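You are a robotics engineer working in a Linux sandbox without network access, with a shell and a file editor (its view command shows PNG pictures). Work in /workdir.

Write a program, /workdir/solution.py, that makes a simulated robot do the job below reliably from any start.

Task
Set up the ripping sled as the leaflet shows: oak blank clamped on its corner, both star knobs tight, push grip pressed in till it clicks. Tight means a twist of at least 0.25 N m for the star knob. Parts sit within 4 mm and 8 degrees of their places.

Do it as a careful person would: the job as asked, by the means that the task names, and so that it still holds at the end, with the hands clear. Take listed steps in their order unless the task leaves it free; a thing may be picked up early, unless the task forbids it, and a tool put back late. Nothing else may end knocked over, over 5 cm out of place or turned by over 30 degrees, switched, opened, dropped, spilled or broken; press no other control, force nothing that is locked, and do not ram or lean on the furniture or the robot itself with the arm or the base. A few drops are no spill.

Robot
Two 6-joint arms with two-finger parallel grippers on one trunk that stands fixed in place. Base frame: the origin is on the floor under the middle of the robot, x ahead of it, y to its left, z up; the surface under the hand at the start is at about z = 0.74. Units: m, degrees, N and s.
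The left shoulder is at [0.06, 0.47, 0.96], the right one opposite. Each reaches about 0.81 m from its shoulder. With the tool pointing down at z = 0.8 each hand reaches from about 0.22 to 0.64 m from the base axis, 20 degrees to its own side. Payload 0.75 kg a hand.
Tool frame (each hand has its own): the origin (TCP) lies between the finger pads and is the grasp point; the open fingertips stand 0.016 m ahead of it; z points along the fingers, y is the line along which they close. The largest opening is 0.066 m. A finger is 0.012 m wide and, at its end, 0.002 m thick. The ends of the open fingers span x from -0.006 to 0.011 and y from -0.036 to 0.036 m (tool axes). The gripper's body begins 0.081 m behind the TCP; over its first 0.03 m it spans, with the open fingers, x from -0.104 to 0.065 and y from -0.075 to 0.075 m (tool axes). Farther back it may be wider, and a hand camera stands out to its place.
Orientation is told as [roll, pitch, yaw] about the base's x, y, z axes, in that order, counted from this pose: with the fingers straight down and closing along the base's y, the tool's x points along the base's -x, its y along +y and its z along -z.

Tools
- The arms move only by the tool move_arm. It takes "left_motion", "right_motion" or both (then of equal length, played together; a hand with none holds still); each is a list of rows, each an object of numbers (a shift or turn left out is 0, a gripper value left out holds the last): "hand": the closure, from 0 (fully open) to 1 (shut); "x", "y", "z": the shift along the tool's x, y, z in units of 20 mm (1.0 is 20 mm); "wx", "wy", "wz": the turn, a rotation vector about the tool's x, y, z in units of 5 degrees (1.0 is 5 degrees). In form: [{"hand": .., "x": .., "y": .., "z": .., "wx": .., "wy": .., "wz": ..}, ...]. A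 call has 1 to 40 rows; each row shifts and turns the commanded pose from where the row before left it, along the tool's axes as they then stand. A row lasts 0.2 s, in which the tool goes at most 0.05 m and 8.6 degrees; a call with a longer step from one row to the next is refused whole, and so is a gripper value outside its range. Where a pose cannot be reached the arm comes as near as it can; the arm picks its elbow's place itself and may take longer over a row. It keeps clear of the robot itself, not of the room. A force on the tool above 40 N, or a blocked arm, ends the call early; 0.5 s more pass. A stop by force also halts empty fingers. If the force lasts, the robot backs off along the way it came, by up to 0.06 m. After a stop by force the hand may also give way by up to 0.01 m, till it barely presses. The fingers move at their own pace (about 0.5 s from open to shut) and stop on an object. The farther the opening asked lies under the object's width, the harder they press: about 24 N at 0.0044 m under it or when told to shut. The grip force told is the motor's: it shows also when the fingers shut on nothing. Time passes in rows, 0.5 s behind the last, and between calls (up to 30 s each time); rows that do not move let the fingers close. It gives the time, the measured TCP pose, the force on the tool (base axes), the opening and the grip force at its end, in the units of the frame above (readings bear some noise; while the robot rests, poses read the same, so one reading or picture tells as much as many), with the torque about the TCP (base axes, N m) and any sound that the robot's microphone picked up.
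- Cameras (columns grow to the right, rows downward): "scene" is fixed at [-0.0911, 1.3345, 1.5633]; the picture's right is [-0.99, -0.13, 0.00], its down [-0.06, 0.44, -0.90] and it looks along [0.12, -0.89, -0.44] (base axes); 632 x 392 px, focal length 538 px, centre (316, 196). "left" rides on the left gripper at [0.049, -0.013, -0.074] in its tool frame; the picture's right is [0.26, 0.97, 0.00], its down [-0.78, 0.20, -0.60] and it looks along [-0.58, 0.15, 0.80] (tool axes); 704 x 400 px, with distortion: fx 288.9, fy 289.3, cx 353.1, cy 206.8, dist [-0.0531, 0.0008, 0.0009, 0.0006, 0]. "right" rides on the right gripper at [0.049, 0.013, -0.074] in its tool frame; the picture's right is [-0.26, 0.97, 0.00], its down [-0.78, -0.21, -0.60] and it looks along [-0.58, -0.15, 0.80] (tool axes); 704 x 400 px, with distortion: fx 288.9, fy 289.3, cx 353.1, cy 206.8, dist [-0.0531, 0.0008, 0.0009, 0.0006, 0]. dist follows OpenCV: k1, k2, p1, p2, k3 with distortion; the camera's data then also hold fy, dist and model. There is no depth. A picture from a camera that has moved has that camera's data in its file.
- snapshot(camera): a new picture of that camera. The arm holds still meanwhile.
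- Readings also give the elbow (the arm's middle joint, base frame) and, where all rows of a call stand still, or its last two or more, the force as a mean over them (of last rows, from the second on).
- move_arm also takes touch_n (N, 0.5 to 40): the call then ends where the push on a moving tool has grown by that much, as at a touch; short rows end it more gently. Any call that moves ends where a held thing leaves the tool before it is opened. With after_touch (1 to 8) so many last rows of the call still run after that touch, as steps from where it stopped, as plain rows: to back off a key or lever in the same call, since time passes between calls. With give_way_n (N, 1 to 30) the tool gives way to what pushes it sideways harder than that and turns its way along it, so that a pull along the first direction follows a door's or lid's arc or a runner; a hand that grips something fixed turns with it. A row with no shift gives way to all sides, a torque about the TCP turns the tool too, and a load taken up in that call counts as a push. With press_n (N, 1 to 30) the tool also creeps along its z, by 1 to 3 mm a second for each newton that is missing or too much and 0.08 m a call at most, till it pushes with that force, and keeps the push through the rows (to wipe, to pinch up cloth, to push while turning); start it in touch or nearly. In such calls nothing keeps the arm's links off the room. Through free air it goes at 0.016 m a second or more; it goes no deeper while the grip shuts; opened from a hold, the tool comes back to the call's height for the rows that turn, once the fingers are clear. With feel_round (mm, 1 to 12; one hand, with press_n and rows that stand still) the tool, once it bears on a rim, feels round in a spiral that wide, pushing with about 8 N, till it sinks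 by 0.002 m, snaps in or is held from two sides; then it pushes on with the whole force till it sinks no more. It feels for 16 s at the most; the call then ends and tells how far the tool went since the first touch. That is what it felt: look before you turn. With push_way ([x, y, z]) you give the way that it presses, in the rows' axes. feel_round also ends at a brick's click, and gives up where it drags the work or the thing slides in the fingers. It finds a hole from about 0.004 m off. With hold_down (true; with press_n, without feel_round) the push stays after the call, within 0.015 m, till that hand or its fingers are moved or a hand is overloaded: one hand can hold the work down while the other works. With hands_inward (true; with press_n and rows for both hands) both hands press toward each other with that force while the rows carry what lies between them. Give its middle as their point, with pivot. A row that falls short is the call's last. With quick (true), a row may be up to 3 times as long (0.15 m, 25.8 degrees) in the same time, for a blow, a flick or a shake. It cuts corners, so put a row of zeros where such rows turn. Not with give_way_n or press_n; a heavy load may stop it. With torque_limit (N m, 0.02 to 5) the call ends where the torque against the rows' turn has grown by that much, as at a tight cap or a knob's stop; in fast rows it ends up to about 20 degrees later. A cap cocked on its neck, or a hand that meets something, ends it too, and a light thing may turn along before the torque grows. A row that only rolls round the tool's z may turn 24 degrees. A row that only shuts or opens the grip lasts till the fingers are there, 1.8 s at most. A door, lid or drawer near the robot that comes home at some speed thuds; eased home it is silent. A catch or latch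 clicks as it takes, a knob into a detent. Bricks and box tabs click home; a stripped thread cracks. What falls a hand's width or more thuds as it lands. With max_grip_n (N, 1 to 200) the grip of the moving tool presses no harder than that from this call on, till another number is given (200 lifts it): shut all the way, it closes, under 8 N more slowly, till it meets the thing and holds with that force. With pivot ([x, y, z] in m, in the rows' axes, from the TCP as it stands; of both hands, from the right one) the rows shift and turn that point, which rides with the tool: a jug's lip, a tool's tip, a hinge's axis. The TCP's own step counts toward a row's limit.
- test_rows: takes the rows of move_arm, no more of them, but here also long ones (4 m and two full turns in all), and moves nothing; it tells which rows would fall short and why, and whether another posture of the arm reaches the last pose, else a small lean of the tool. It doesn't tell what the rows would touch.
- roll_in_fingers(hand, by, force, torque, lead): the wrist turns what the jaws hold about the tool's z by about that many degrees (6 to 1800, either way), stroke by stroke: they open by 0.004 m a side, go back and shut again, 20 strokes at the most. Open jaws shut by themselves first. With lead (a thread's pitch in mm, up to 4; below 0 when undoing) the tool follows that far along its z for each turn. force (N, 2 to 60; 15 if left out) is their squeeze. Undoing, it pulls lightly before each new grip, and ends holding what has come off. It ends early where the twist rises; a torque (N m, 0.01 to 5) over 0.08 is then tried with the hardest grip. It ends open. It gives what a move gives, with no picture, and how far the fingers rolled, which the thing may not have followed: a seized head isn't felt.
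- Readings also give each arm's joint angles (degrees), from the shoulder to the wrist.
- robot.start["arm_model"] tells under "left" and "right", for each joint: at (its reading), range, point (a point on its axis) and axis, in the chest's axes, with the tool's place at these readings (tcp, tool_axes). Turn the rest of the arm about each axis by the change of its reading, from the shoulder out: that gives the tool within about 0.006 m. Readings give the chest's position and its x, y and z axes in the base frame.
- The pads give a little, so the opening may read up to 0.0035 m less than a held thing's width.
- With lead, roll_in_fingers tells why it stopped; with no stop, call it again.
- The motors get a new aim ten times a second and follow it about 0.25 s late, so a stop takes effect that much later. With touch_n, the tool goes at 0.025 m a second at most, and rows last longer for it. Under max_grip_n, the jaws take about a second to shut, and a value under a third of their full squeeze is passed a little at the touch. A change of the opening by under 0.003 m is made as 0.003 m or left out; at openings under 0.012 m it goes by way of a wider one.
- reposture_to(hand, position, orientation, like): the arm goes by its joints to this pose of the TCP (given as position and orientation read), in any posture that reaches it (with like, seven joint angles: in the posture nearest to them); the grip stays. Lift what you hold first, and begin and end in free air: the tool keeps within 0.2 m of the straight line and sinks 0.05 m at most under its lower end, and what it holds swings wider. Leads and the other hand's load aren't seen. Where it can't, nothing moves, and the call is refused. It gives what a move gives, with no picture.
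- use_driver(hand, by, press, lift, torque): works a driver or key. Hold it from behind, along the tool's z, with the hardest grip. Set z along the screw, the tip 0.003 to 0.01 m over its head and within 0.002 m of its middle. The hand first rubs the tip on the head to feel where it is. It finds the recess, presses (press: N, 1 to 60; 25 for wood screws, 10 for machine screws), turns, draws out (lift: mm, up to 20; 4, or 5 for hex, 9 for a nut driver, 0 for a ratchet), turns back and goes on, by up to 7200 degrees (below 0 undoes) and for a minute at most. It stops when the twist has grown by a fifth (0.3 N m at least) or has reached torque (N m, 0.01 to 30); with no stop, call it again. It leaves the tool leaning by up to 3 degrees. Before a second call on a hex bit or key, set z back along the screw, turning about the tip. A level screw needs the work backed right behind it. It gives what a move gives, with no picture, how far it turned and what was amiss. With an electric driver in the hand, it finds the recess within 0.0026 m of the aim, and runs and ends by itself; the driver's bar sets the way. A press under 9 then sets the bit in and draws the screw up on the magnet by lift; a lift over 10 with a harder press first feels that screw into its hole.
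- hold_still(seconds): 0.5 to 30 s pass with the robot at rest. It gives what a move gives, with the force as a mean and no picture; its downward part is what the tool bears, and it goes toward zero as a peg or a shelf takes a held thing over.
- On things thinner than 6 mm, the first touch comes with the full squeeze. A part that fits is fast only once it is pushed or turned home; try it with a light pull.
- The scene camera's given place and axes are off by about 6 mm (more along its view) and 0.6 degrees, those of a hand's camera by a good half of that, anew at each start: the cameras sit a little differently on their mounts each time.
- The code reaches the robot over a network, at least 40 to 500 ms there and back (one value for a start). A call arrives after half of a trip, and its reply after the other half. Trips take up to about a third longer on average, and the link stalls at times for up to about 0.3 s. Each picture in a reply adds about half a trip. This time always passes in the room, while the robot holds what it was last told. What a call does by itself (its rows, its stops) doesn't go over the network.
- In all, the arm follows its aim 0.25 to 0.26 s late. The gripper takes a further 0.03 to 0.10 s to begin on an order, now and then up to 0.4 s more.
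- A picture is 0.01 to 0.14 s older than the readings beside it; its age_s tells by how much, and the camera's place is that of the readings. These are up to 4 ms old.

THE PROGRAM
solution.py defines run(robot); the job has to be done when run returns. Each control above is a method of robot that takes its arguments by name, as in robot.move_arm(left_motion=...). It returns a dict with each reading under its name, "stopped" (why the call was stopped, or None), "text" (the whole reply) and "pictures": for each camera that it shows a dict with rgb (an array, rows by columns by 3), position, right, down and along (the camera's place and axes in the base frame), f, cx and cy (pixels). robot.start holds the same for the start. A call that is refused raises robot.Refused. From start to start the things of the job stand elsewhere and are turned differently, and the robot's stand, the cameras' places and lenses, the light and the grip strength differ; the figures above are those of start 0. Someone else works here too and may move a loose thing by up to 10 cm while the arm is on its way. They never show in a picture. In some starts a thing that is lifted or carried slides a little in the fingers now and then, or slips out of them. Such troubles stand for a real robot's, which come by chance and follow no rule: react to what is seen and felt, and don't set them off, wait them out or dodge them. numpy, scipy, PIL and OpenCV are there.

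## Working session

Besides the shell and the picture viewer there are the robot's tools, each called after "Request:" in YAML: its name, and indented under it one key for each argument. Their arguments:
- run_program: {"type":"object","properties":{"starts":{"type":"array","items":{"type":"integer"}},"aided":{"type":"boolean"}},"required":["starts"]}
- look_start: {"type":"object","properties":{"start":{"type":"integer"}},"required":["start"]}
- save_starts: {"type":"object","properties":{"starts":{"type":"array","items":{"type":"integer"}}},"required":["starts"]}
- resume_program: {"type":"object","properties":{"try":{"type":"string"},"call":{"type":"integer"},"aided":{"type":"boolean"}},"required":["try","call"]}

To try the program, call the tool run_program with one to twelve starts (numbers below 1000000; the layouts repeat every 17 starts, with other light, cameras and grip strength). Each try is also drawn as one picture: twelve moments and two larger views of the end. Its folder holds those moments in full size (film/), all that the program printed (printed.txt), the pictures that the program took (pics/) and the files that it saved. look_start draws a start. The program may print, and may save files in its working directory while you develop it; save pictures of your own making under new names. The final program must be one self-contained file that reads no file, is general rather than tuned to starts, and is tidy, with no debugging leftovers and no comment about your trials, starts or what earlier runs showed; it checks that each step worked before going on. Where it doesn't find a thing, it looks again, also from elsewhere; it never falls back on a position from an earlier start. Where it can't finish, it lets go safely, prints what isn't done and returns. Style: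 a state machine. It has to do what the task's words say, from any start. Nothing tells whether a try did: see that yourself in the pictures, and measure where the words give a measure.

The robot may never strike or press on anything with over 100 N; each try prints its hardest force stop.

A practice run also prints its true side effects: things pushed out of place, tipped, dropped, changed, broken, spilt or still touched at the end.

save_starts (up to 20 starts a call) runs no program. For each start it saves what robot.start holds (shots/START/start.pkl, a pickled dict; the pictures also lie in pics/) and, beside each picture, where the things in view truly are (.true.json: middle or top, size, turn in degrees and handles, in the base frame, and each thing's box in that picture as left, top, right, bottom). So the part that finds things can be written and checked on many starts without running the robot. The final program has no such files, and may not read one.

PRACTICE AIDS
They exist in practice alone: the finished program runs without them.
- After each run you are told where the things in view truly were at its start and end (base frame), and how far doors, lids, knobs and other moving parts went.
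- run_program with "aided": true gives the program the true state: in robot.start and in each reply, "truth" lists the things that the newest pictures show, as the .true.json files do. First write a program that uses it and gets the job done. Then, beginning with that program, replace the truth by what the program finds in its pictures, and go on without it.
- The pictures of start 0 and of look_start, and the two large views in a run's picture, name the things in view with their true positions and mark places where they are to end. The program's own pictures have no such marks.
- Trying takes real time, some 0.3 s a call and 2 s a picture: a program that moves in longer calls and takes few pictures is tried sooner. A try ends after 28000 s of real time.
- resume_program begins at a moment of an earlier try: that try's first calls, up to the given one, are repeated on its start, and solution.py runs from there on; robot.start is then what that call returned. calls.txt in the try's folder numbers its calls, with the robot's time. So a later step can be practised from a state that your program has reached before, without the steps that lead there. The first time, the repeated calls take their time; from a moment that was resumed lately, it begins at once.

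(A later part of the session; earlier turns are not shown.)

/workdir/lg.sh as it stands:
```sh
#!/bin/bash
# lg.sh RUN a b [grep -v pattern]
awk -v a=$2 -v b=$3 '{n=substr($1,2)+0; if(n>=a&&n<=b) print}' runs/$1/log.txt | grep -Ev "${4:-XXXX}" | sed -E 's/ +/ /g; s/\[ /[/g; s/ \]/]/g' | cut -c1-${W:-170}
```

Request:
run_program:
  starts: [195,196,197,198,199,200]

```text
start 195: the program ran to its end; ended at 1867 s after 1119 calls; force stops 0; side effects: none; picture: runs/055_start195/film.png
truly, at the start (base frame, m): vee block middle [0.434, 0.411, 0.755], turned 19.0 degrees; end stop middle [0.367, 0.327, 0.766], turned 134.0 degrees; heel post middle [0.601, -0.192, 0.777], turned 114.0 degrees; clamp bar middle [0.649, 0.124, 0.748], turned 146.0 degrees; washer middle [0.322, -0.26, 0.753], turned -90.0 degrees; vee block middle [0.311, 0.269, 0.755], turned 109.0 degrees; end stop middle [0.57, 0.364, 0.766], turned 124.0 degrees; heel post middle [0.658, -0.217, 0.777], turned 37.0 degrees; clamp bar middle [0.545, 0.269, 0.748], turned 176.0 degrees; washer middle [0.381, -0.261, 0.753], turned -94.0 degrees; short oak blank middle [0.327, 0.04, 0.755], turned -98.0 degrees; star knob middle [0.376, -0.179, 0.751], turned 146.0 degrees; star knob middle [0.327, -0.315, 0.751], turned -1.0 degrees; push grip middle [0.496, -0.305, 0.759], turned -80.0 degrees; ripping sled middle [0.492, 0.025, 0.79], turned -90.0 degrees
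truly, at the end (base frame, m): end stop middle [0.456, 0.153, 0.773], turned 90.0 degrees; heel post middle [0.532, 0.093, 0.785], turned 60.0 degrees; clamp bar middle [0.495, 0.093, 0.818], turned -90.0 degrees; vee block middle [0.457, 0.093, 0.768], turned -90.0 degrees; end stop middle [0.456, -0.105, 0.773], turned 90.0 degrees; heel post middle [0.531, -0.047, 0.785], turned 37.0 degrees; clamp bar middle [0.493, -0.047, 0.818], turned -89.0 degrees; washer middle [0.498, 0.093, 0.827], turned 161.0 degrees; short oak blank middle [0.456, 0.023, 0.79], turned 90.0 degrees; star knob middle [0.499, 0.093, 0.84], turned 85.0 degrees; star knob middle [0.498, -0.047, 0.84], turned -91.0 degrees; push grip middle [0.526, 0.023, 0.787], turned -167.0 degrees; rubber ring middle [0.538, 0.432, 0.744], turned -90.0 degrees; rubber ring middle [0.538, 0.5, 0.744], turned -90.0 degrees; rubber ring middle [0.538, 0.568, 0.744], turned -90.0 degrees; rubber ring middle [0.602, 0.432, 0.744], turned -90.0 degrees
The sled is set up.
[77]    SLID clamp bar 0.81 178 [-8.  -0.2  3.7 -2.7 -0.5  1.6] [0.53, 0.81, 0.69, 0.81]
[287] TROUBLE the heel post isn't where it was 
[857]    TWIST 0.55 after 21.77 in all 2217.67
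[1054]    TWIST 0.08 after 49.07 in all 1962.45
[1089]    TWIST 0.52 after 8.74 in all 2235.04
[1115]    TWIST 0.59 after 28.40 in all 2246.07
[1119] END cpu 151 t 1867

start 196: the program ran to its end; ended at 2277 s after 1179 calls; force stops 0; side effects: none; picture: runs/055_start196/film.png
truly, at the start (base frame, m): vee block middle [0.354, 0.341, 0.755], turned -141.0 degrees; end stop middle [0.627, 0.013, 0.766], turned -126.0 degrees; heel post middle [0.637, -0.292, 0.777], turned 83.0 degrees; clamp bar middle [0.511, 0.136, 0.748], turned -98.0 degrees; washer middle [0.329, -0.359, 0.753], turned -94.0 degrees; vee block middle [0.34, 0.227, 0.755], turned -64.0 degrees; end stop middle [0.368, -0.013, 0.766], turned 136.0 degrees; heel post middle [0.583, -0.286, 0.777], turned -115.0 degrees; clamp bar middle [0.532, 0.218, 0.748], turned 98.0 degrees; washer middle [0.376, -0.357, 0.753], turned -92.0 degrees; short oak blank middle [0.336, -0.189, 0.755], turned 73.0 degrees; star knob middle [0.433, -0.283, 0.751], turned -151.0 degrees; star knob middle [0.633, -0.217, 0.751], turned 1.0 degrees; push grip middle [0.649, -0.125, 0.755], turned 70.0 degrees; ripping sled middle [0.492, -0.075, 0.79], turned -90.0 degrees; rubber ring middle [0.538, 0.332, 0.744], turned -90.0 degrees
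truly, at the end (base frame, m): vee block middle [0.458, -0.149, 0.768], turned -90.0 degrees; end stop middle [0.458, 0.05, 0.773], turned -90.0 degrees; heel post middle [0.534, -0.01, 0.785], turned -11.0 degrees; clamp bar middle [0.496, -0.01, 0.818], turned -90.0 degrees; washer middle [0.5, -0.01, 0.827], turned 124.0 degrees; vee block middle [0.457, -0.009, 0.768], turned 90.0 degrees; end stop middle [0.457, -0.208, 0.773], turned -90.0 degrees; heel post middle [0.534, -0.149, 0.785], turned -24.0 degrees; clamp bar middle [0.496, -0.15, 0.818], turned -88.0 degrees; washer middle [0.5, -0.15, 0.827], turned -109.0 degrees; short oak blank middle [0.457, -0.078, 0.79], turned 90.0 degrees; star knob middle [0.499, -0.149, 0.84], turned 127.0 degrees; star knob middle [0.5, -0.009, 0.84], turned -72.0 degrees; push grip middle [0.528, -0.079, 0.787], turned -179.0 degrees; rubber ring middle [0.538, 0.468, 0.744], turned -90.0 degrees; rubber ring middle [0.538, 0.4, 0.744], turned -90.0 degrees
The sled is set up.
[724]    TWIST 0.64 after 26.88 in all 2227.78
[1059]    TWIST 0.37 after 48.78 in all 2179.60
[1094]    TWIST 0.47 after 45.59 in all 2289.54
[1124]    TWIST 0.47 after 45.89 in all 2335.43
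[1150]    TWIST 0.38 after 44.78 in all 2272.57
[1175]    TWIST 0.62 after 11.30 in all 2290.77
[1179] END cpu 106 t 2277

start 197: the program ran to its end; ended at 2240 s after 1304 calls; force stops 0; side effects: none; picture: runs/055_start197/film.png
truly, at the start (base frame, m): vee block middle [0.302, 0.225, 0.755], turned 43.0 degrees; end stop middle [0.596, 0.093, 0.766], turned 131.0 degrees; heel post middle [0.432, -0.171, 0.777], turned -120.0 degrees; clamp bar middle [0.606, 0.21, 0.748], turned -167.0 degrees; washer middle [0.333, -0.259, 0.753], turned -89.0 degrees; vee block middle [0.503, 0.364, 0.755], turned -31.0 degrees; end stop middle [0.307, 0.41, 0.766], turned -154.0 degrees; heel post middle [0.694, -0.087, 0.777], turned 6.0 degrees; clamp bar middle [0.451, 0.259, 0.748], turned 97.0 degrees; washer middle [0.376, -0.254, 0.752], turned -92.0 degrees; short oak blank middle [0.368, 0.1, 0.755], turned 90.0 degrees; star knob middle [0.355, -0.195, 0.751], turned 154.0 degrees; star knob middle [0.507, -0.181, 0.751], turned -24.0 degrees; push grip middle [0.605, -0.197, 0.755], turned -109.0 degrees; ripping sled middle [0.492, 0.025, 0.79], turned -90.0 degrees; rubber ring middle [0.602, 0.432, 0.744], turned -90.0 degrees
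truly, at the end (base frame, m): vee block middle [0.46, 0.094, 0.768], turned 90.0 degrees; end stop middle [0.458, -0.105, 0.773], turned -91.0 degrees; heel post middle [0.535, 0.093, 0.785], turned -179.0 degrees; clamp bar middle [0.497, -0.047, 0.818], turned -90.0 degrees; vee block middle [0.459, -0.047, 0.768], turned 90.0 degrees; end stop middle [0.46, 0.153, 0.773], turned 90.0 degrees; heel post middle [0.534, -0.047, 0.785], turned 53.0 degrees; clamp bar middle [0.498, 0.093, 0.818], turned -89.0 degrees; washer middle [0.502, 0.093, 0.827], turned 67.0 degrees; short oak blank middle [0.46, 0.023, 0.79], turned 90.0 degrees; star knob middle [0.502, 0.093, 0.84], turned 31.0 degrees; star knob middle [0.501, -0.047, 0.84], turned 69.0 degrees; push grip middle [0.529, 0.023, 0.787], turned -173.0 degrees; rubber ring middle [0.538, 0.568, 0.744], turned -90.0 degrees; rubber ring middle [0.602, 0.5, 0.744], turned -90.0 degrees; rubber ring middle [0.602, 0.568, 0.744], turned -90.0 degrees
The sled is set up.
[456] TROUBLE the clamp bar isn't where it was 
[612] TROUBLE stopped in row 4 (right hand): the held thing left the tool; the commanded pose is now the measured one 
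[677]    NOT IN [2.1 2.  8.4] [ 1.  -0.3  0.2] enough 6.50
[716]    NOT IN [1.5 1.1 8.5] [ 1.1 -0.8  0.7] enough 6.50
[761] TROUBLE the washer isn't where it was 
[1042]    TWIST 0.50 after 12.50 in all 2205.63
[1266]    TWIST 0.49 after 40.81 in all 2292.10
[1281]    TWIST 0.50 after 13.98 in all 2306.08
[1300]    TWIST 0.51 after 17.59 in all 2223.22
[1304] END cpu 174 t 2240

start 198: the program ran to its end; ended at 2137 s after 1083 calls; force stops 0; side effects: none; picture: runs/055_start198/film.png
truly, at the start (base frame, m): vee block middle [0.322, 0.097, 0.755], turned 154.0 degrees; end stop middle [0.623, -0.125, 0.766], turned 33.0 degrees; heel post middle [0.596, -0.219, 0.777], turned 42.0 degrees; clamp bar middle [0.651, 0.133, 0.748], turned -3.0 degrees; vee block middle [0.533, 0.183, 0.755], turned -92.0 degrees; end stop middle [0.296, 0.257, 0.766], turned 128.0 degrees; heel post middle [0.528, -0.457, 0.777], turned 104.0 degrees; clamp bar middle [0.417, 0.109, 0.748], turned -142.0 degrees; washer middle [0.381, -0.408, 0.753], turned -98.0 degrees; short oak blank middle [0.361, -0.09, 0.755], turned 85.0 degrees; star knob middle [0.309, -0.274, 0.751], turned -44.0 degrees; star knob middle [0.391, -0.337, 0.751], turned 62.0 degrees; push grip middle [0.633, -0.324, 0.755], turned -24.0 degrees; ripping sled middle [0.492, -0.125, 0.79], turned -90.0 degrees; rubber ring middle [0.538, 0.282, 0.744], turned -90.0 degrees; rubber ring middle [0.602, 0.282, 0.744], turned -90.0 degrees
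truly, at the end (base frame, m): vee block middle [0.454, -0.196, 0.768], turned 91.0 degrees; end stop middle [0.454, -0.254, 0.773], turned 91.0 degrees; heel post middle [0.528, -0.055, 0.785], turned -63.0 degrees; clamp bar middle [0.49, -0.056, 0.818], turned -89.0 degrees; vee block middle [0.452, -0.056, 0.768], turned -89.0 degrees; end stop middle [0.452, 0.003, 0.773], turned -90.0 degrees; heel post middle [0.53, -0.194, 0.785], turned 168.0 degrees; clamp bar middle [0.492, -0.196, 0.818], turned -88.0 degrees; washer middle [0.496, -0.195, 0.827], turned 83.0 degrees; short oak blank middle [0.453, -0.127, 0.79], turned 91.0 degrees; star knob middle [0.494, -0.055, 0.84], turned 54.0 degrees; star knob middle [0.496, -0.195, 0.84], turned -35.0 degrees; push grip middle [0.523, -0.125, 0.787], turned -114.0 degrees; rubber ring middle [0.538, 0.282, 0.744], turned -90.0 degrees
The sled is set up.
[726]    TWIST 0.10 after 48.35 in all 2090.73
[748]    TWIST 0.51 after 8.58 in all 2221.68
[981]    TWIST 0.08 after 48.30 in all 1927.59
[1038]    TWIST 0.49 after 45.05 in all 2276.81
[1060]    TWIST 0.49 after 42.99 in all 2319.80
[1079]    TWIST 0.54 after 11.56 in all 2233.23
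[1083] END cpu 109 t 2136

start 199: the program ran to its end; ended at 2165 s after 1263 calls; force stops 0; side effects: none; picture: runs/055_start199/film.png
truly, at the start (base frame, m): vee block middle [0.307, 0.307, 0.755], turned 157.0 degrees; end stop middle [0.347, 0.059, 0.766], turned -4.0 degrees; heel post middle [0.392, -0.247, 0.777], turned 31.0 degrees; clamp bar middle [0.574, 0.101, 0.748], turned 157.0 degrees; washer middle [0.267, -0.214, 0.753], turned -91.0 degrees; vee block middle [0.323, 0.477, 0.755], turned -152.0 degrees; end stop middle [0.376, 0.289, 0.766], turned -164.0 degrees; heel post middle [0.574, -0.028, 0.777], turned 115.0 degrees; clamp bar middle [0.556, 0.372, 0.748], turned -55.0 degrees; washer middle [0.331, -0.208, 0.753], turned -86.0 degrees; short oak blank middle [0.291, 0.107, 0.755], turned -88.0 degrees; star knob middle [0.279, -0.085, 0.751], turned -94.0 degrees; star knob middle [0.311, -0.147, 0.751], turned -70.0 degrees; push grip middle [0.621, -0.215, 0.755], turned -47.0 degrees; rubber ring middle [0.488, 0.482, 0.744], turned -90.0 degrees; ripping sled middle [0.442, 0.075, 0.79], turned -90.0 degrees
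truly, at the end (base frame, m): vee block middle [0.412, 0.143, 0.768], turned 89.0 degrees; end stop middle [0.408, -0.056, 0.773], turned 88.0 degrees; heel post middle [0.484, 0.001, 0.785], turned 47.0 degrees; clamp bar middle [0.446, 0.002, 0.818], turned -92.0 degrees; end stop middle [0.414, 0.202, 0.773], turned 89.0 degrees; heel post middle [0.488, 0.142, 0.785], turned 54.0 degrees; clamp bar middle [0.45, 0.142, 0.818], turned -91.0 degrees; washer middle [0.454, 0.142, 0.827], turned 111.0 degrees; short oak blank middle [0.41, 0.074, 0.79], turned -91.0 degrees; star knob middle [0.454, 0.142, 0.84], turned 132.0 degrees; push grip middle [0.481, 0.072, 0.787], turned -139.0 degrees; rubber ring middle [0.488, 0.482, 0.744], turned -90.0 degrees; rubber ring middle [0.488, 0.55, 0.744], turned -90.0 degrees; rubber ring middle [0.552, 0.482, 0.744], turned -90.0 degrees; rubber ring middle [0.488, 0.618, 0.744], turned -90.0 degrees; rubber ring middle [0.552, 0.55, 0.744], turned -90.0 degrees
The sled is set up.
[314]    NOT IN [ 2.   1.9 10.3] [ 0.4 -1.8  1.3] enough 6.50
[364]    NOT IN [ 1.8  0.  12.3] [2.3 1.9 0.7] enough 6.50
[410]    NOT IN [ 1.4  1.9 12.6] [ 0.8 -0.6 -0.3] enough 6.50
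[459]    SLID heel post 0.52 75 [ 2.5  0.1  1.3 -0.4  0.1 -0.2] [0.31, 0.46, 0.52, 0.49]
[459]    NOT IN [-2.1 -0.8 11.5] [-0.3 -0.1  0.2] enough 6.50
[495]    SLID heel post 0.72 160 [-2.9  0.4 -2.9 -0.4 -6.4 -0.1] [0.54, 0.41, 0.54, 0.72]
[495]    NOT IN [ 4.3  0.4 13.1] [ 3.6  4.3 -3.2] enough 6.50
[912]    TWIST 0.11 after 49.10 in all 2048.00
[936]    TWIST 0.50 after 24.70 in all 2225.21
[946] TROUBLE the star knob isn't where it was 
[1211]    TWIST 0.53 after 34.42 in all 2320.50
[1241]    TWIST 0.48 after 42.20 in all 2267.41
[1259]    TWIST 0.67 after 3.90 in all 2271.31
[1263] END cpu 137 t 2165

start 200: the program ran to its end; ended at 2238 s after 1216 calls; force stops 0; side effects: none; picture: runs/055_start200/film.png
truly, at the start (base frame, m): vee block middle [0.365, 0.221, 0.755], turned 60.0 degrees; end stop middle [0.618, 0.229, 0.766], turned -177.0 degrees; heel post middle [0.677, -0.384, 0.777], turned 162.0 degrees; clamp bar middle [0.509, 0.225, 0.748], turned 10.0 degrees; washer middle [0.322, -0.36, 0.753], turned -90.0 degrees; vee block middle [0.443, 0.153, 0.755], turned 101.0 degrees; end stop middle [0.347, 0.152, 0.766], turned 114.0 degrees; heel post middle [0.526, -0.292, 0.777], turned 163.0 degrees; clamp bar middle [0.638, -0.083, 0.748], turned 16.0 degrees; washer middle [0.378, -0.36, 0.753], turned -90.0 degrees; short oak blank middle [0.346, -0.169, 0.755], turned -102.0 degrees; star knob middle [0.336, -0.415, 0.751], turned 113.0 degrees; star knob middle [0.652, -0.314, 0.751], turned 56.0 degrees; push grip middle [0.651, -0.238, 0.755], turned -139.0 degrees; ripping sled middle [0.492, -0.075, 0.79], turned -90.0 degrees
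truly, at the end (base frame, m): vee block middle [0.459, -0.006, 0.768], turned -92.0 degrees; end stop middle [0.461, 0.054, 0.773], turned 88.0 degrees; heel post middle [0.534, -0.008, 0.785], turned 101.0 degrees; clamp bar middle [0.497, -0.007, 0.818], turned -91.0 degrees; washer middle [0.497, -0.147, 0.827], turned 97.0 degrees; vee block middle [0.455, -0.146, 0.768], turned 88.0 degrees; end stop middle [0.453, -0.204, 0.773], turned 88.0 degrees; heel post middle [0.531, -0.147, 0.785], turned -139.0 degrees; clamp bar middle [0.493, -0.147, 0.818], turned 90.0 degrees; short oak blank middle [0.457, -0.075, 0.79], turned -92.0 degrees; star knob middle [0.497, -0.146, 0.84], turned 22.0 degrees; star knob middle [0.501, -0.006, 0.84], turned 118.0 degrees; push grip middle [0.527, -0.077, 0.787], turned -153.0 degrees
The sled is set up.
[81] TROUBLE stopped in row 5 (right hand): the held thing left the tool; the commanded pose is now the measured one 
[434]    SLID heel post 0.73 150 [ 1.3  0.   3.1  0.4 -3.5  0.3] [0.35, 0.51, 0.73, 0.58]
[839]    TWIST 0.50 after 31.64 in all 2236.10
[1150]    TWIST 0.09 after 49.31 in all 2092.04
[1195]    TWIST 0.53 after 21.92 in all 2280.32
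[1211]    TWIST 0.52 after 5.24 in all 2241.34
[1216] END cpu 194 t 2238
```

```bash
cd /workdir; cat pe.py | head -20; ./py pe.py 055_start195 055_start196 055_start197 055_start198 055_start199 055_start200
```

```text
"""pe.py RUN...: for each run, its highest late pictures"""
import sys,glob,cv2,json,numpy as np
num=lambda f:int(f.split('/')[-1].split('_')[0])
ims=[]
for run in sys.argv[1:]:
    files=sorted(glob.glob(f'runs/{run}/pics/*.png'),key=num)
    z=[json.load(open(f[:-3]+'json'))['position'][2] for f in files]
    late=[f for f,h in zip(files,z) if h>0.96][-3:]
    for f in late:
        im=cv2.imread(f)[:330,60:660]; im=np.uint8(255*(im/255.)**0.7)
        cv2.putText(im,run[-3:]+' '+f.split('/')[-1][:-4],(5,18),0,.6,(0,0,255),2); ims.append(im)
cv2.imwrite('v/a.png',np.vstack([np.hstack(ims[i:i+3]) for i in range(0,len(ims),3)]))
```

View /workdir/v/a.png

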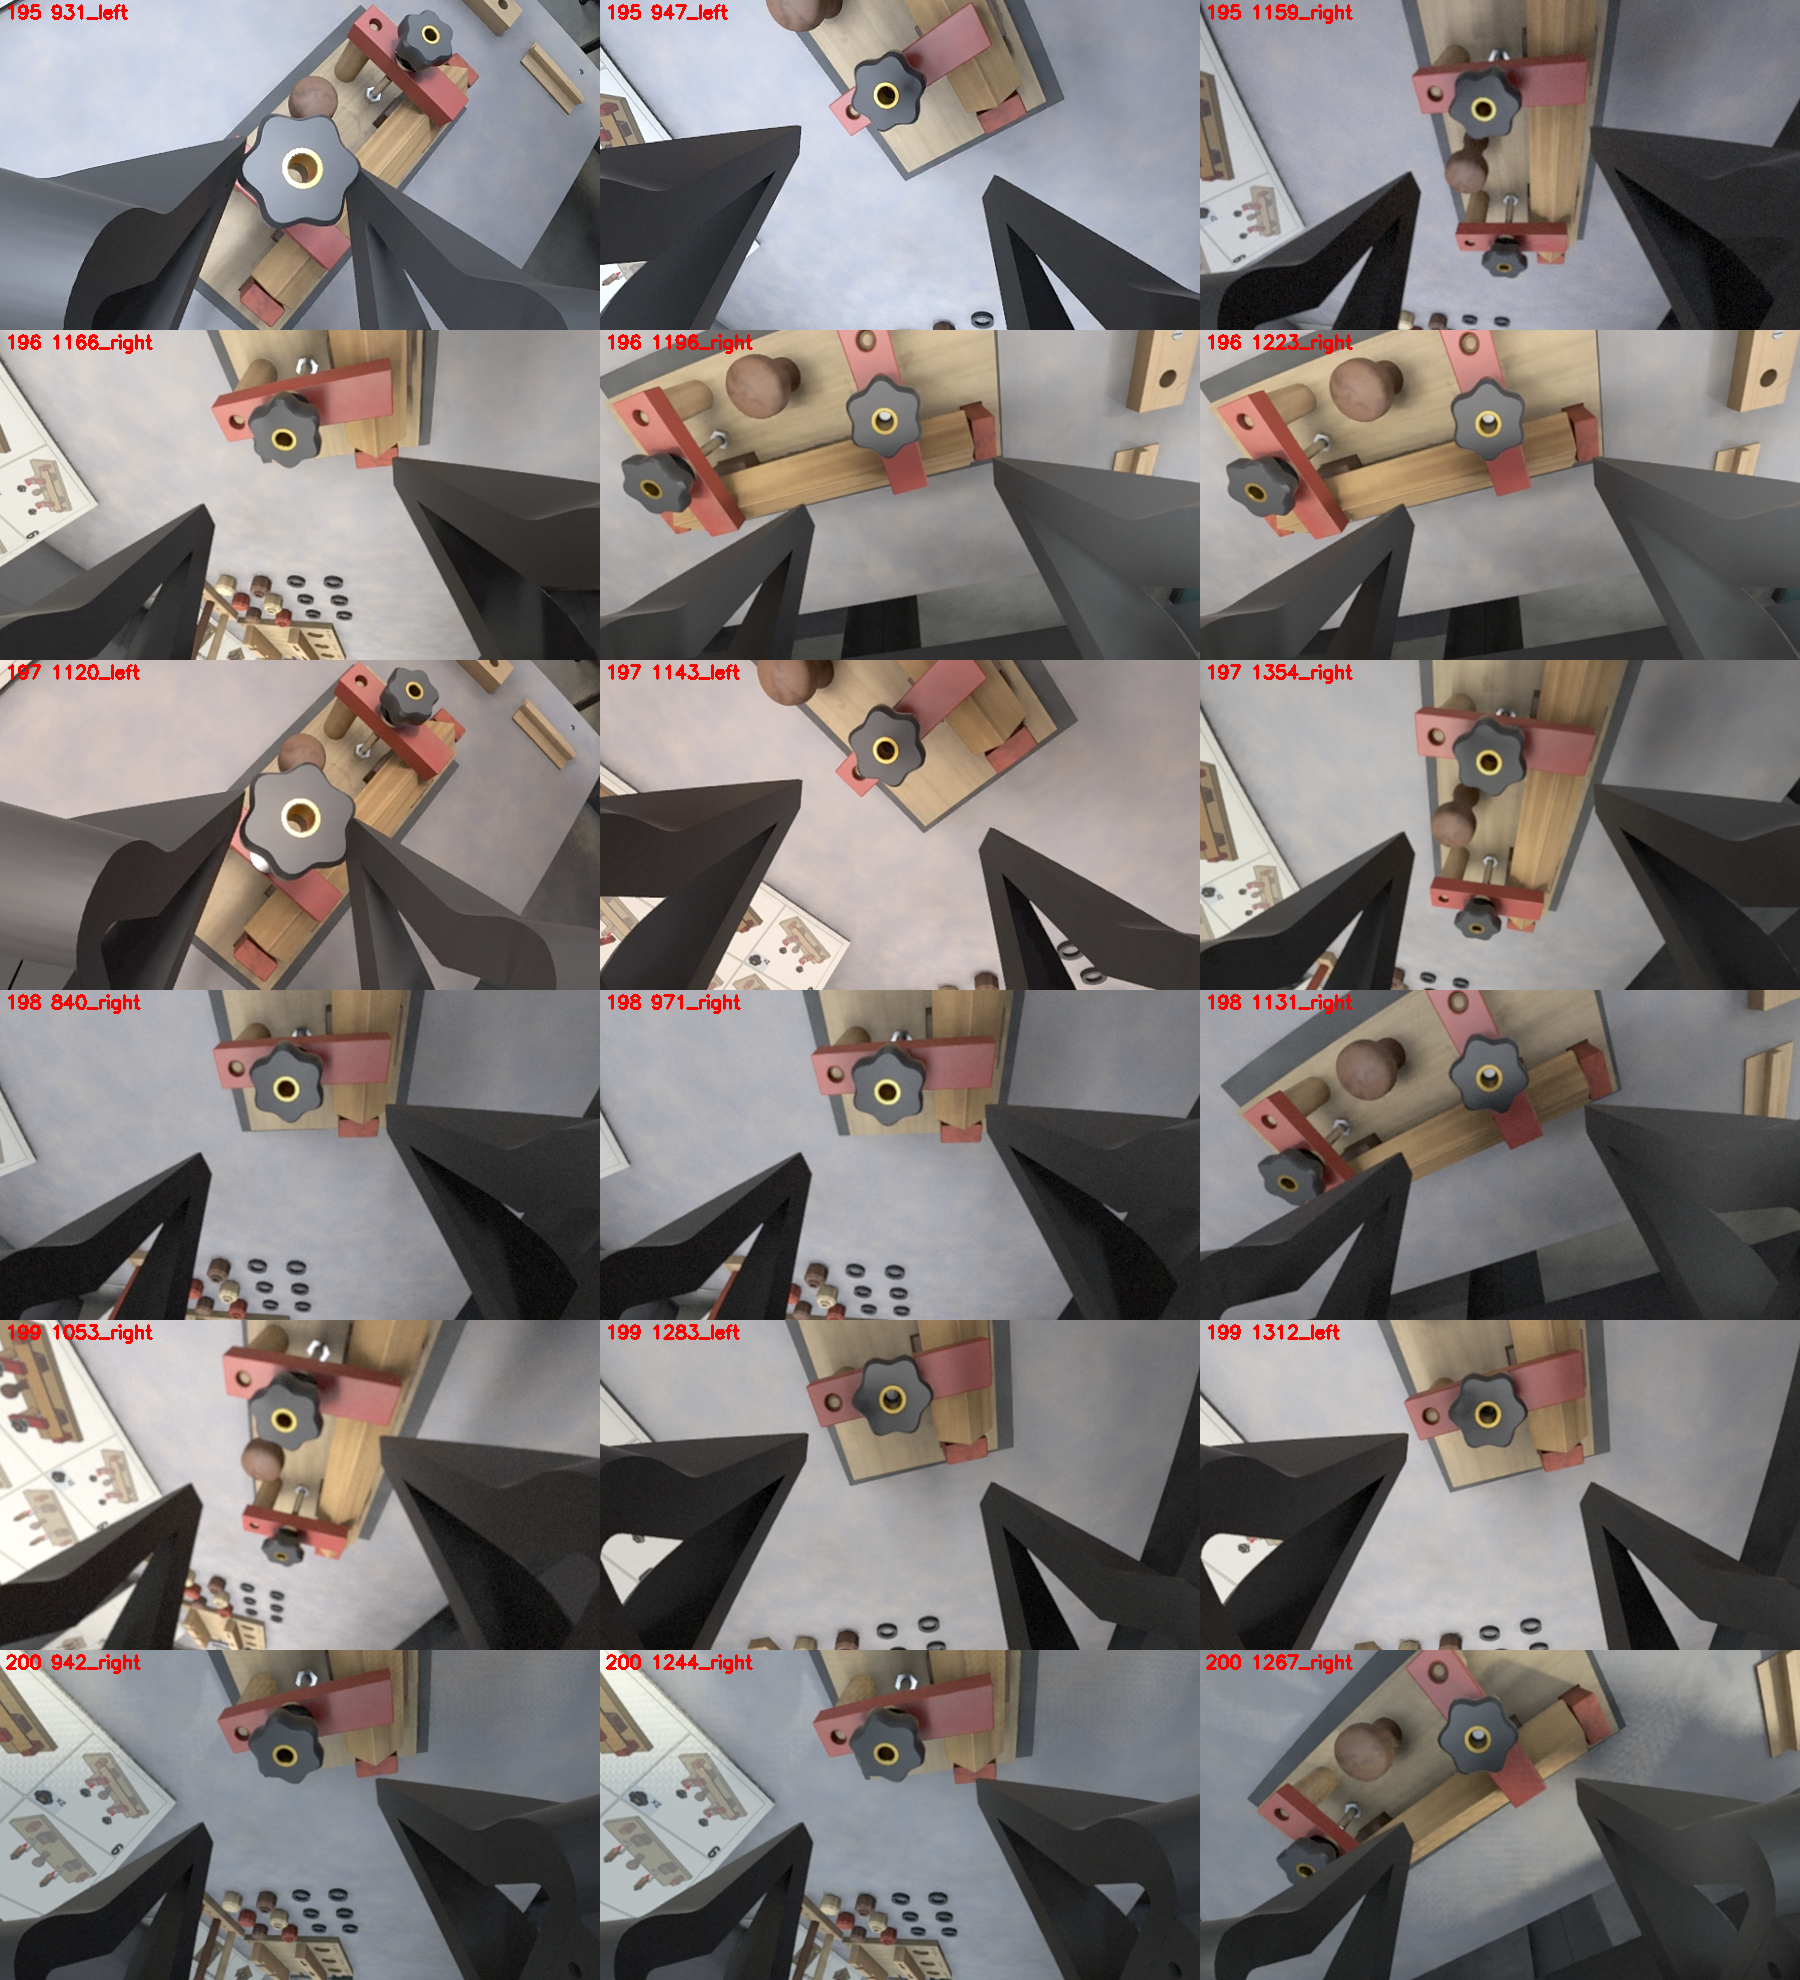

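View /workdir/runs/055_start199/film.png

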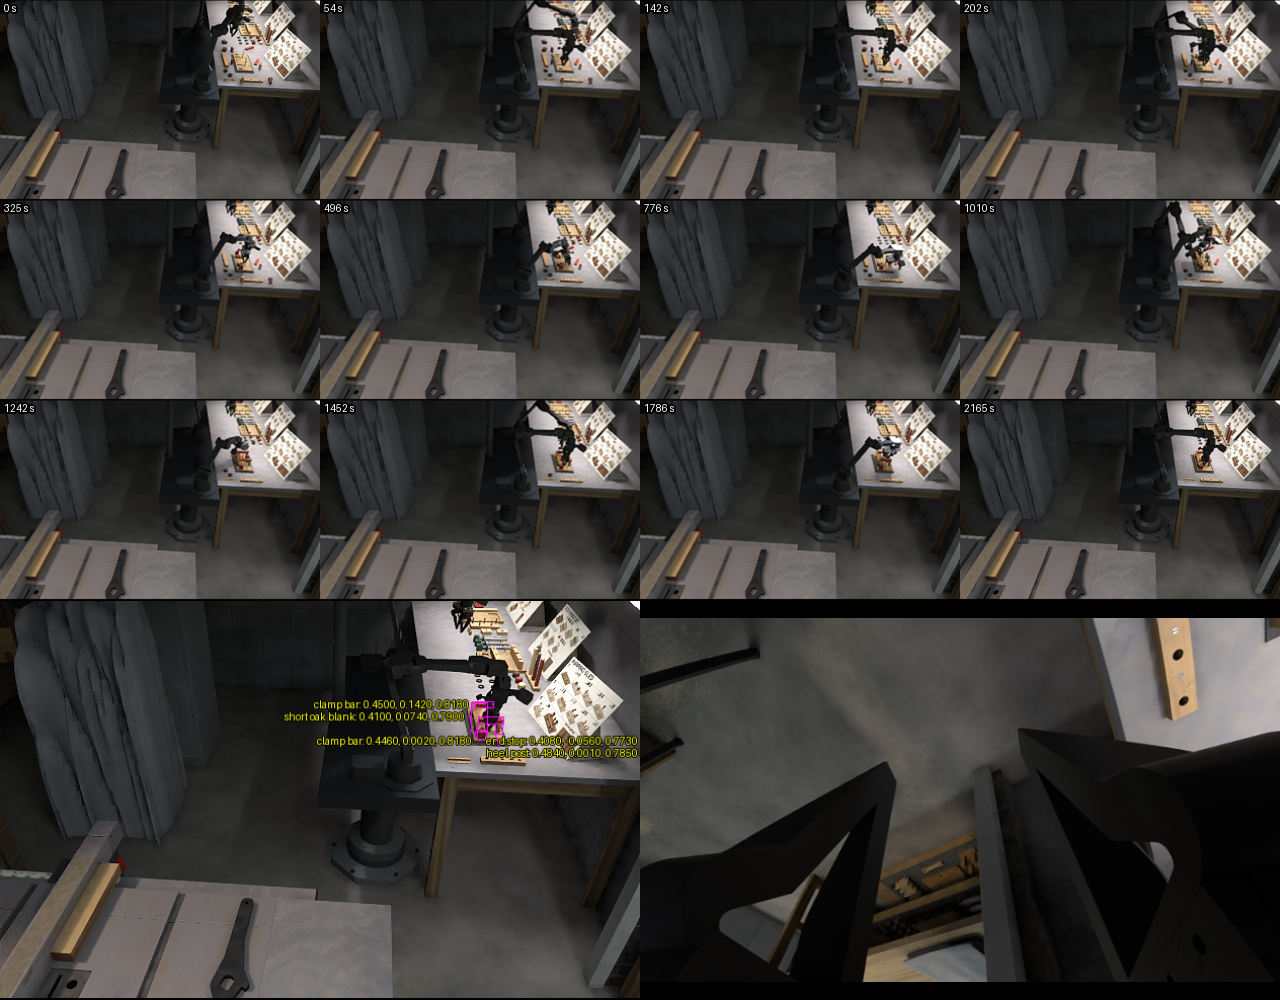

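```bash
cd /workdir; W=170 ./lg.sh 055_start199 268 545 | grep -vE "PLAN|CHOOSE" | head -150
```

```text
[268] grip 20.50 of 22.00 tool moved [-0.8 0.1 0.2 -0.2 -0.1 -0.]
[269] CARRY t 471
[272] behold heel post 0.62 154 [0.7 -1.5 0.7 3.1 1.7 1.2] [0.62, 0.62, 0.55, 0.44]
[272] sled 0.78 252 [0.6 -0.6 0.3 0.1 -0.1 0.]
[272] INSERT t 481
[274] behold heel post 0.70 156 [-0.3 -1.4 0.4 2.3 0.5 0.5] [0.7, 0.67, 0.69, 0.64]
[274] sled 0.72 220 [-0.4 -0.4 0. -0.1 -0. -0.]
[283] settled [-0.6 -1.3 2.9 -1.3 1. -0.6] 8
[284] entered [0.3 -0.4 -1.7]
[286] lower [0.8 0.6 10.8] [0.2 -1. 0.4] [-0. 1.3 0.8 0.6 0.3 0.1]
[286] REDIP
[293] settled [0.2 -0.2 -1.4 -0.2 0.1 -0.] 7
[294] entered [0.1 0.1 -0.7]
[296] lower [1.7 1.5 10.6] [-0.4 -0.7 0.2] [-0. 1.3 0.7 0.7 0.3 -0.1]
[296] REDIP
[305] settled [-0.3 0.3 -2. 0.7 0.1 0.4] 8
[306] entered [0.8 -0.5 -0.9]
[308] lower [2.1 1.2 10.5] [-0.4 -0.4 -0.8] [-0. 1. 1.4 0.7 -0.3 -0.1]
[309] felt: None
[310] felt [2.4 0.3 12.1]
[311] lower [-0.5 0. 10.2] [0.1 -0.1 0.7] [0. 1.3 -1.2 -0.1 0.5 0.1]
[313] lower [0.6 1.3 9.7] [-0. -0.9 1.] [-0. 1.7 -0.1 0.8 0.9 -0.2]
[314] behold heel post 0.72 154 [-0. -0.9 -0.4 0.9 0.5 0.1] [0.72, 0.72, 0.4, 0.61]
[314] sled 0.68 212 [0.5 0.3 -0. -0. 0.1 0.1]
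[314] NOT IN [2. 1.9 10.3] [0.4 -1.8 1.3] enough 6.50
[316] CARRY t 552
[316] rise 1 [6.5 9.8 9.8 13.5 21.3 21.7 24.7]
[319] behold heel post 0.51 68 [0.5 -0.1 -1. 0.3 -0.1 0.1] [0.51, 0.51, 0.43, 0.4]
[319] sled 0.70 259 [-0.1 -0.3 0.3 -0. 0.1 -0.1]
[319] CARRY t 554
[321] behold heel post 0.66 156 [1.7 -0.4 -1.6 1. 1.4 0.5] [0.66, 0.66, 0.37, 0.52]
[321] sled 0.78 218 [0. 1.4 0.1 -0. -0. -0.]
[321] INSERT t 564
[323] behold heel post 0.62 68 [-0.8 0.2 -0.2 -0.4 -1. -0.3] [0.62, 0.62, 0.47, 0.64]
[323] sled 0.67 200 [-0.1 0.2 -0.3 0. -0. 0.1]
[332] settled [-0.6 -0.2 3.2 -0.2 0.1 0.4] 8
[333] entered [0. -0.3 -0.1]
[335] lower [0.8 0.4 12.4] [-0.8 -0.1 -0.6] [-0. 1.8 -0.4 -0.8 1.1 0.1]
[335] REDIP
[344] settled [0. -0.6 2.2 -0.9 0.4 0.] 8
[345] entered [0. 1.4 -0.7]
[347] lower [-0.4 0.1 12.2] [-1.5 -0.1 0.2] [0. 1.9 -0.4 -0.8 1.1 0.5]
[347] REDIP
[356] settled [-0.9 0.2 0.4 -1. 1. 0.] 8
[357] entered [1.6 -0.9 -0.3]
[359] lower [0.7 -1.7 12.4] [-0.9 0.2 -0.7] [-0. 1.6 0.1 -0.7 0.7 -0.1]
[360] felt: None
[361] felt [1.1 -0.5 12.]
[363] lower [1.6 1.2 11.7] [0.2 -0.3 0.8] [0. 0.7 1.9 -0.6 -0.5 -0.1]
[364] behold heel post 0.55 65 [-0.6 0.3 -0.9 0.7 -2.9 0.1] [0.55, 0.51, 0.64, 0.43]
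[364] sled 0.68 194 [1.1 0.4 -0.1 0.1 0. -0.]
[364] NOT IN [1.8 0. 12.3] [2.3 1.9 0.7] enough 6.50
[366] CARRY t 634
[366] rise 1 [6.2 13.9 15.3 19. 20.4 21.7 24.7]
[369] behold heel post 0.58 71 [-0.8 0. -0.7 0. -1.8 -0.3] [0.58, 0.58, 0.62, 0.42]
[369] sled 0.78 219 [-0.3 -0.1 0.1 -0. -0.1 0.]
[369] INSERT t 636
[371] behold heel post 0.61 75 [-0.3 -0.1 -0.3 0.2 -0.6 -0.] [0.61, 0.61, 0.46, 0.54]
[371] sled 0.64 196 [-0.7 -0.4 0.2 0. -0. 0.]
[379] settled [0.3 -0.2 -1.1 -0.2 -0.2 -0.2] 8
[380] entered [0.6 0.7 -0.5]
[382] lower [1.2 1.2 12.3] [-0.1 -0.5 0.4] [0. 1.1 1.1 -0.8 -0.1 -0.]
[382] REDIP
[390] settled [0. -0.2 1.2 0.3 -0.8 -0.1] 8
[391] entered [0.9 1.2 -0.4]
[393] lower [0.8 0.8 12.2] [0.2 -0.5 0.2] [-0. 1.4 0.5 -0.7 0.2 0.]
[393] REDIP
[402] settled [-0.1 0.5 -4.2 0.5 -0.5 -0.3] 8
[403] entered [-0.2 0.8 -0.7]
[405] lower [0.1 0.3 12.5] [0.6 -0.5 0.6] [-0. 1.4 0.7 -0.6 0.1 0.]
[406] felt: None
[407] felt [1.4 1.3 12.2]
[409] lower [1.9 0.5 12.] [0.9 -0.7 -0.3] [0. 1.1 1.2 -0.7 0. 0.1]
[410] behold heel post 0.62 74 [-0.1 0.2 -0.3 -0. -0.1 -0.1] [0.62, 0.62, 0.47, 0.53]
[410] sled 0.65 199 [0.6 0.5 -0.2 0. -0. 0.]
[410] NOT IN [1.4 1.9 12.6] [0.8 -0.6 -0.3] enough 6.50
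[412] CARRY t 707
[412] rise 1 [3. 12.9 12.9 13.2 17. 19.3 19.3]
[415] behold heel post 0.60 74 [0.1 -0.1 -0.4 0.1 -0.1 0.] [0.6, 0.6, 0.51, 0.48]
[415] sled 0.80 224 [0. -0.1 0.1 -0. -0.1 -0.]
[415] INSERT t 709
[417] behold heel post 0.61 74 [-0.3 -0. 0. 0. -0.4 -0.] [0.61, 0.5, 0.61, 0.53]
[417] sled 0.65 199 [-0.2 -0.2 -0.3 -0. -0. 0.1]
[426] settled [1. 0.7 -0.6 -0.1 -0.5 -0.2] 8
[427] entered [-1. -0.2 -0.3]
[429] lower [0.5 1.5 12.6] [-0.5 -0.6 0.6] [0. 1.4 0.6 -0.9 0.3 0.1]
[429] REDIP
[438] settled [-0.4 -1.3 0.6 0. -0.2 0.] 8
[439] entered [0.1 1.5 -0.6]
[441] lower [0.8 1.8 12.8] [0.2 -0.3 0.2] [-0. 1.2 1. -0.6 -0.1 0.]
[441] REDIP
[450] settled [0. 2.5 0.6 1.1 -0.9 -0.2] 8
[451] entered [-0.3 -2.4 -1.]
[453] lower [0.9 -1.1 12.7] [0.4 -0.1 0.1] [-0. 1.4 0.5 -0.7 0.4 0.1]
[454] felt: None
[455] felt [-0.7 -1.4 14.5]
[456] lower [0.5 -0.5 11.9] [1. -0.3 0.2] [0.1 0.6 0.9 0.2 -1. -0.5]
[458] lower [0.8 0.3 11.7] [0.2 -0.3 0.3] [-0.1 1.4 0.5 -0.7 0.3 0.1]
[459] SLID heel post 0.52 75 [2.5 0.1 1.3 -0.4 0.1 -0.2] [0.31, 0.46, 0.52, 0.49]
[459] sled 0.65 200 [0.3 0.4 -0.2 0. -0. 0.1]
[459] NOT IN [-2.1 -0.8 11.5] [-0.3 -0.1 0.2] enough 6.50
[461] CARRY t 783
[461] rise 1 [6.2 13.9 13.9 15.3 18. 19.3 22.3]
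[464] behold heel post 0.52 77 [0.3 0. 0.1 -0.1 0.3 0.] [0.52, 0.43, 0.52, 0.53]
[464] sled 0.79 229 [-0.2 0.2 -0.4 0. -0. -0.]
[464] INSERT t 785
[466] behold heel post 0.56 77 [-0. 0.1 0.1 -0.2 0.1 -0.] [0.56, 0.49, 0.56, 0.54]
[466] sled 0.66 202 [-0.2 -0.3 -0.1 -0. -0. 0.1]
[475] settled [0.3 0.7 -0.8 0.2 0. -0.4] 8
[476] entered [-1.3 0.1 -1.2]
[478] lower [-0.1 0.7 11.7] [-0.1 -0.5 0.8] [0. 1.3 0.7 -0.9 0.1 0.1]
[478] REDIP
[487] settled [1.1 0.2 -1.4 -0. -0.7 -0.5] 8
[488] entered [-0.7 -0. -0.7]
[490] lower [0.3 0.5 11.7] [0.2 -1.1 0.4] [-0. 1.1 1.2 -0.7 -0.2 0.]
[491] felt: None
[492] felt [2.4 2.7 12.]
[494] lower [1.2 0.4 11.8] [0.4 -1.2 -2.4] [-0.1 1.6 0.1 -0.7 0.6 -0.]
[495] SLID heel post 0.72 160 [-2.9 0.4 -2.9 -0.4 -6.4 -0.1] [0.54, 0.41, 0.54, 0.72]
[495] sled 0.66 193 [0.8 0.3 -0.3 0. -0. -0.1]
[495] NOT IN [4.3 0.4 13.1] [3.6 4.3 -3.2] enough 6.50
[497] CARRY t 842
[497] rise 1 [3. 13. 13.9 16.6 19.3 24.1 24.1]
[500] behold heel post 0.44 78 [-0.1 0.1 1. -0.5 0.7 -0.3] [0.44, 0.44, 0.45, 0.42]
[500] sled 0.79 223 [-0.3 0. -0.1 -0. -0. 0.]
[500] CARRY t 844
[502] behold heel post 0.61 169 [-0.1 0.4 1.6 -0.3 0.3 -0.3] [0.61, 0.61, 0.45, 0.41]
[502] sled 0.80 191 [0. -0.4 0. -0. -0. -0.]
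[502] INSERT t 846
[504] behold heel post 0.71 164 [0.4 0.4 0.3 -1.1 1.6 -0.7] [0.71, 0.71, 0.67, 0.36]
[504] roamed 0.63 -> 0.63 182 [-0. -0.4 0.1 -0.2 -0. -0.]
[504] sled 0.63 182 [-0. -0.4 0.1 -0.2 -0. -0.]
[509] settled [-0. 0.2 -0.2 -0.7 0.9 0.2] 5
[510] entered [-0.4 -0.8 -2.4]
[512] lower [0.4 0.4 10.9] [-1. 0.1 -0.1] [0. 1.3 0.6 -0.9 0.4 0.2]
[512] REDIP
[521] settled [1.2 2.1 1.5 0.5 -0.2 -0.1] 8
[522] entered [-0.7 -1.9 -1.2]
[524] lower [0.8 0.3 10.7] [0. 0.1 0.2] [0. 1.2 0.8 -0.8 0.3 0.1]
[525] felt: stopped in row 3 (right hand): it sank and bears again, or is held from two sides; the commanded pose is now t
[526] felt [-2.7 -0.6 -1.8]
[527] behold heel post 0.70 155 [1.7 -1.6 1.1 1.3 0. 1.5] [0.7, 0.36, 0.48, 0.45]
[527] roamed 0.62 -> 0.62 167 [-0.1 0. -0.2 -0. -0. 0.1]
[527] sled 0.62 167 [-0.1 0. -0.2 -0. -0. 0.1]
[527] IN [-5.7 0.9 -1.4] [2.7 -0.6 0.3] enough 6.50
[530] CHECK t 899
[531] rise 6 [-40.5 -30.5 -20.5 -10.5 -0.5 8.6 17.6]
[534] sled 0.76 272 [0.5 0.8 0.8 0.1 -0. -0.1]
[534] SEATED? heel post 0.65 215 [-0.4 0.1 -0.1 -0. 0.1 0.] free 0.64 [-0.4 0.1 1.3 -0.1 0.3 -0.]
[534] TICK t 904
```

```bash
cd /workdir; W=170 ./lg.sh 055_start197 640 800 | head -120
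```

```text
[641] behold washer 0.71 76 [0.8 0.3 -0.1 0.5 -4.8 -0.3] [0.71, 0.71, 0.57]
[641] sled 0.70 86 [0. 0.3 0.1 0. 0. -0.1]
[643] behold washer 0.71 76 [0.2 0.1 -0.3 0.1 0.1 0.] [0.71, 0.6]
[643] sled 0.68 77 [0.3 0.2 -0.1 0. 0. -0.]
[647] settled [0.3 0.2 -0.3 -0.2 -0.2 0.2] 4
[648] entered [0.2 0.4 0.]
[649] lower [1.2 1.4 8.8] [0.7 0. 0.1] [-0.1 1.2 -0.2 -0.2 0.7 0.1]
[651] lower [2.4 1. 8.9] [1.4 -0.3 0.2] [0. 1.8 0.1 -0. 1.2 0.1]
[651] REDIP
[660] settled [1.1 0.2 0.7 -0.2 -0.1 -0.] 8
[661] entered [-0.8 0.7 -0.3]
[663] lower [1. 1.5 8.8] [0.9 -0.8 0.5] [0. 1.5 0.6 0. 0.9 -0.]
[663] REDIP
[672] settled [0.5 1.2 0.6 0.3 -0.2 -0.] 8
[673] entered [0.2 -0. 2.1]
[674] lower [0.6 1. 8.7] [0.4 0. 0.1] [0.1 1. 0.2 -0.2 0.4 0.4]
[676] lower [2. 1.6 8.2] [0.9 -0.3 0.2] [-0. 1.4 0.6 0.2 1. -0.]
[677] behold washer 0.31 70 [1.9 -0. 1.1 -0. 4.9 -0.] [0.31]
[677] sled 0.66 94 [-0.1 -0.4 -0.2 -0. 0. -0.]
[677] NOT IN [2.1 2. 8.4] [1. -0.3 0.2] enough 6.50
[679] CARRY t 1163
[679] rise 1 [4.5 14.6 24.6 25.5 37.5 41.5 41.5]
[682] behold washer 0.00 0 [0. 0. 0. 0. 0. 0.] [0.0]
[682] sled 0.69 80 [-0.4 0. -0.2 -0.1 0. 0.1]
[682] INSERT t 1166
[684] behold washer 0.34 75 [1.5 -0.1 0.5 -1.1 8.7 0.8] [0.34]
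[684] sled 0.69 82 [0.5 0.1 0.3 -0. 0. 0.]
[693] settled [0.8 -0.6 0.7 -0.3 -0.2 0.1] 8
[694] entered [-0.4 0.1 -1.3]
[696] lower [1.3 1.1 8.2] [0.6 -0.1 -0.1] [-0.1 1.3 1.1 0.4 0.3 -0.2]
[696] REDIP
[705] settled [-0.7 0.5 -1.6 0.1 0.1 0.1] 8
[706] entered [0.7 0.1 -0.6]
[708] lower [1.8 1.2 8.] [0.5 -0.1 -0.1] [0. 1.6 0.4 -0. 1.1 -0.1]
[708] REDIP
[711] settled [-0.2 0.2 1.3 0.5 -0. -0.2] 3
[712] entered [0.9 0.4 1.9]
[713] lower [1.4 1. 8.2] [0.3 -0.5 0.3] [0.1 1.3 -0.1 0. 0.6 0.2]
[715] lower [1.4 0.9 8.3] [1.1 -0.8 0.6] [-0. 1.8 -0.1 0.2 1.3 -0.1]
[716] behold washer 0.30 80 [1.7 0.2 0.9 -0.3 6.8 0.4] [0.3]
[716] sled 0.67 87 [-0.2 -0.2 0.1 -0. 0. -0.1]
[716] NOT IN [1.5 1.1 8.5] [1.1 -0.8 0.7] enough 6.50
[718] CARRY t 1214
[718] rise 1 [6.9 16.5 25.5 32.4 37.5 41.5 41.5]
[721] behold washer 0.00 0 [0. 0. 0. 0. 0. 0.] [0.0]
[721] sled 0.65 96 [-0.1 0.1 -0.5 -0.1 -0. 0.1]
[721] INSERT t 1216
[723] behold washer 0.00 0 [0. 0. 0. 0. 0. 0.] [0.0]
[723] sled 0.70 89 [0.1 0.2 0. -0. 0. -0.1]
[732] settled [1.1 -0.7 1. -0.3 -0.1 -0.] 8
[733] entered [-0.9 0.2 -0.7]
[735] lower [0.5 1.8 8.7] [0.8 -0.2 0.1] [-0. 1.6 0.2 0.3 1.3 -0.]
[735] REDIP
[744] settled [0.4 -1. 0.8 -0.5 -0. 0.] 8
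[745] entered [-0.4 1.3 0.4]
[746] lower [1.2 3.1 8.1] [1.6 0.1 0.1] [-0. 1.3 -0.1 -0. 1.2 0.1]
[748] lower [1.9 3.3 7.] [1.5 0.1 0.] [0. 1.5 0.3 0.1 1.2 -0.1]
[750] lower [2.4 3.6 6.1] [1.3 -0.3 0.2] [-0. 1.6 0.2 0.1 1.4 0.]
[751] behold washer 0.60 61 [0.1 0.2 -0.1 0.3 4.9 -0.] [0.6]
[751] sled 0.67 92 [-0.3 -0.2 0.2 -0. -0. -0.]
[751] IN [2.3 5. 6.3] [-3.6 0.7 0.2] enough 6.50
[754] CHECK t 1259
[757] sled 0.78 149 [0.1 0.1 0.2 -0.1 -0. 0.]
[757] SEATED? washer 0.37 95 [-0.5 -1.5 -0.2 0. -0. 0.] free 0.35 [0.2 -0.9 -0.8 -1.6 1.1 -0.]
[761] SEATED? washer 0.29 269 [-0.6 -1.8 -0.6 -0. 0. 0.] free 0.26 [5.4 2.4 -1.4 -1.3 4.3 -0.]
[761] TROUBLE the washer isn't where it was 
[761] RECOVER t 1270
[763] WRITE_OFF t 1272
[763] CHOOSE t 1272
[763] SEEK t 1272
[771] suspect 0.6931564 [489.3 192.9 744.5] lying 0
[778] examined 0.7927646 0.87 [489.7 192.4 744.5] lying 0 up [0. -0.2 1.]
[778] askew 0.00 0.92 [-0. -0. 0. -1.3 -0.1 -0.]
[778] locate washer 0.92 0.83 306 [-0. -0. 0. -1.3 -0.1 -0.]
[778] CHOOSE t 1304
[778] PLAN washer [489.6 192.5 744.5] left tilt 7 > 6 pad [0. 0.5 6.1] cost 5.92 to [502.8 100.6 827.3]
[778] FETCH t 1304
[781] askew 0.00 0.97 [0.2 0.1 0.9 -0.1 -0.5 -0.1]
[781] locate washer 0.97 0.85 104 [0.2 0.1 0.9 -0.1 -0.5 -0.1]
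[784] askew 0.00 0.93 [-0.1 -0. 0. 0.6 0.6 0.1]
[784] locate washer 0.93 0.86 208 [-0.1 -0. 0. 0.6 0.6 0.1]
[787] settled [-0.3 -0.5 -0.7 0.2 0.1 -0.4] 2
[790] grip 22.60 of 24.00 tool moved [1.4 0.3 2.6 0.3 0.2 -0.2]
[791] CARRY t 1324
[793] behold washer 0.87 76 [0.2 0. 0.4 -0.7 0.9 -0.1] [0.87, 0.87, 0.79, 0.59]
[793] sled 0.78 272 [0.7 -1.4 0.2 -0.1 0. 0.2]
[793] INSERT t 1327
[795] behold washer 0.83 76 [-0.1 -0. 0.2 -0.5 -0.1 -0.] [0.83, 0.83, 0.68, 0.63]
[795] sled 0.77 197 [-0.8 0.5 -0.1 -0.1 0.1 0.]
```

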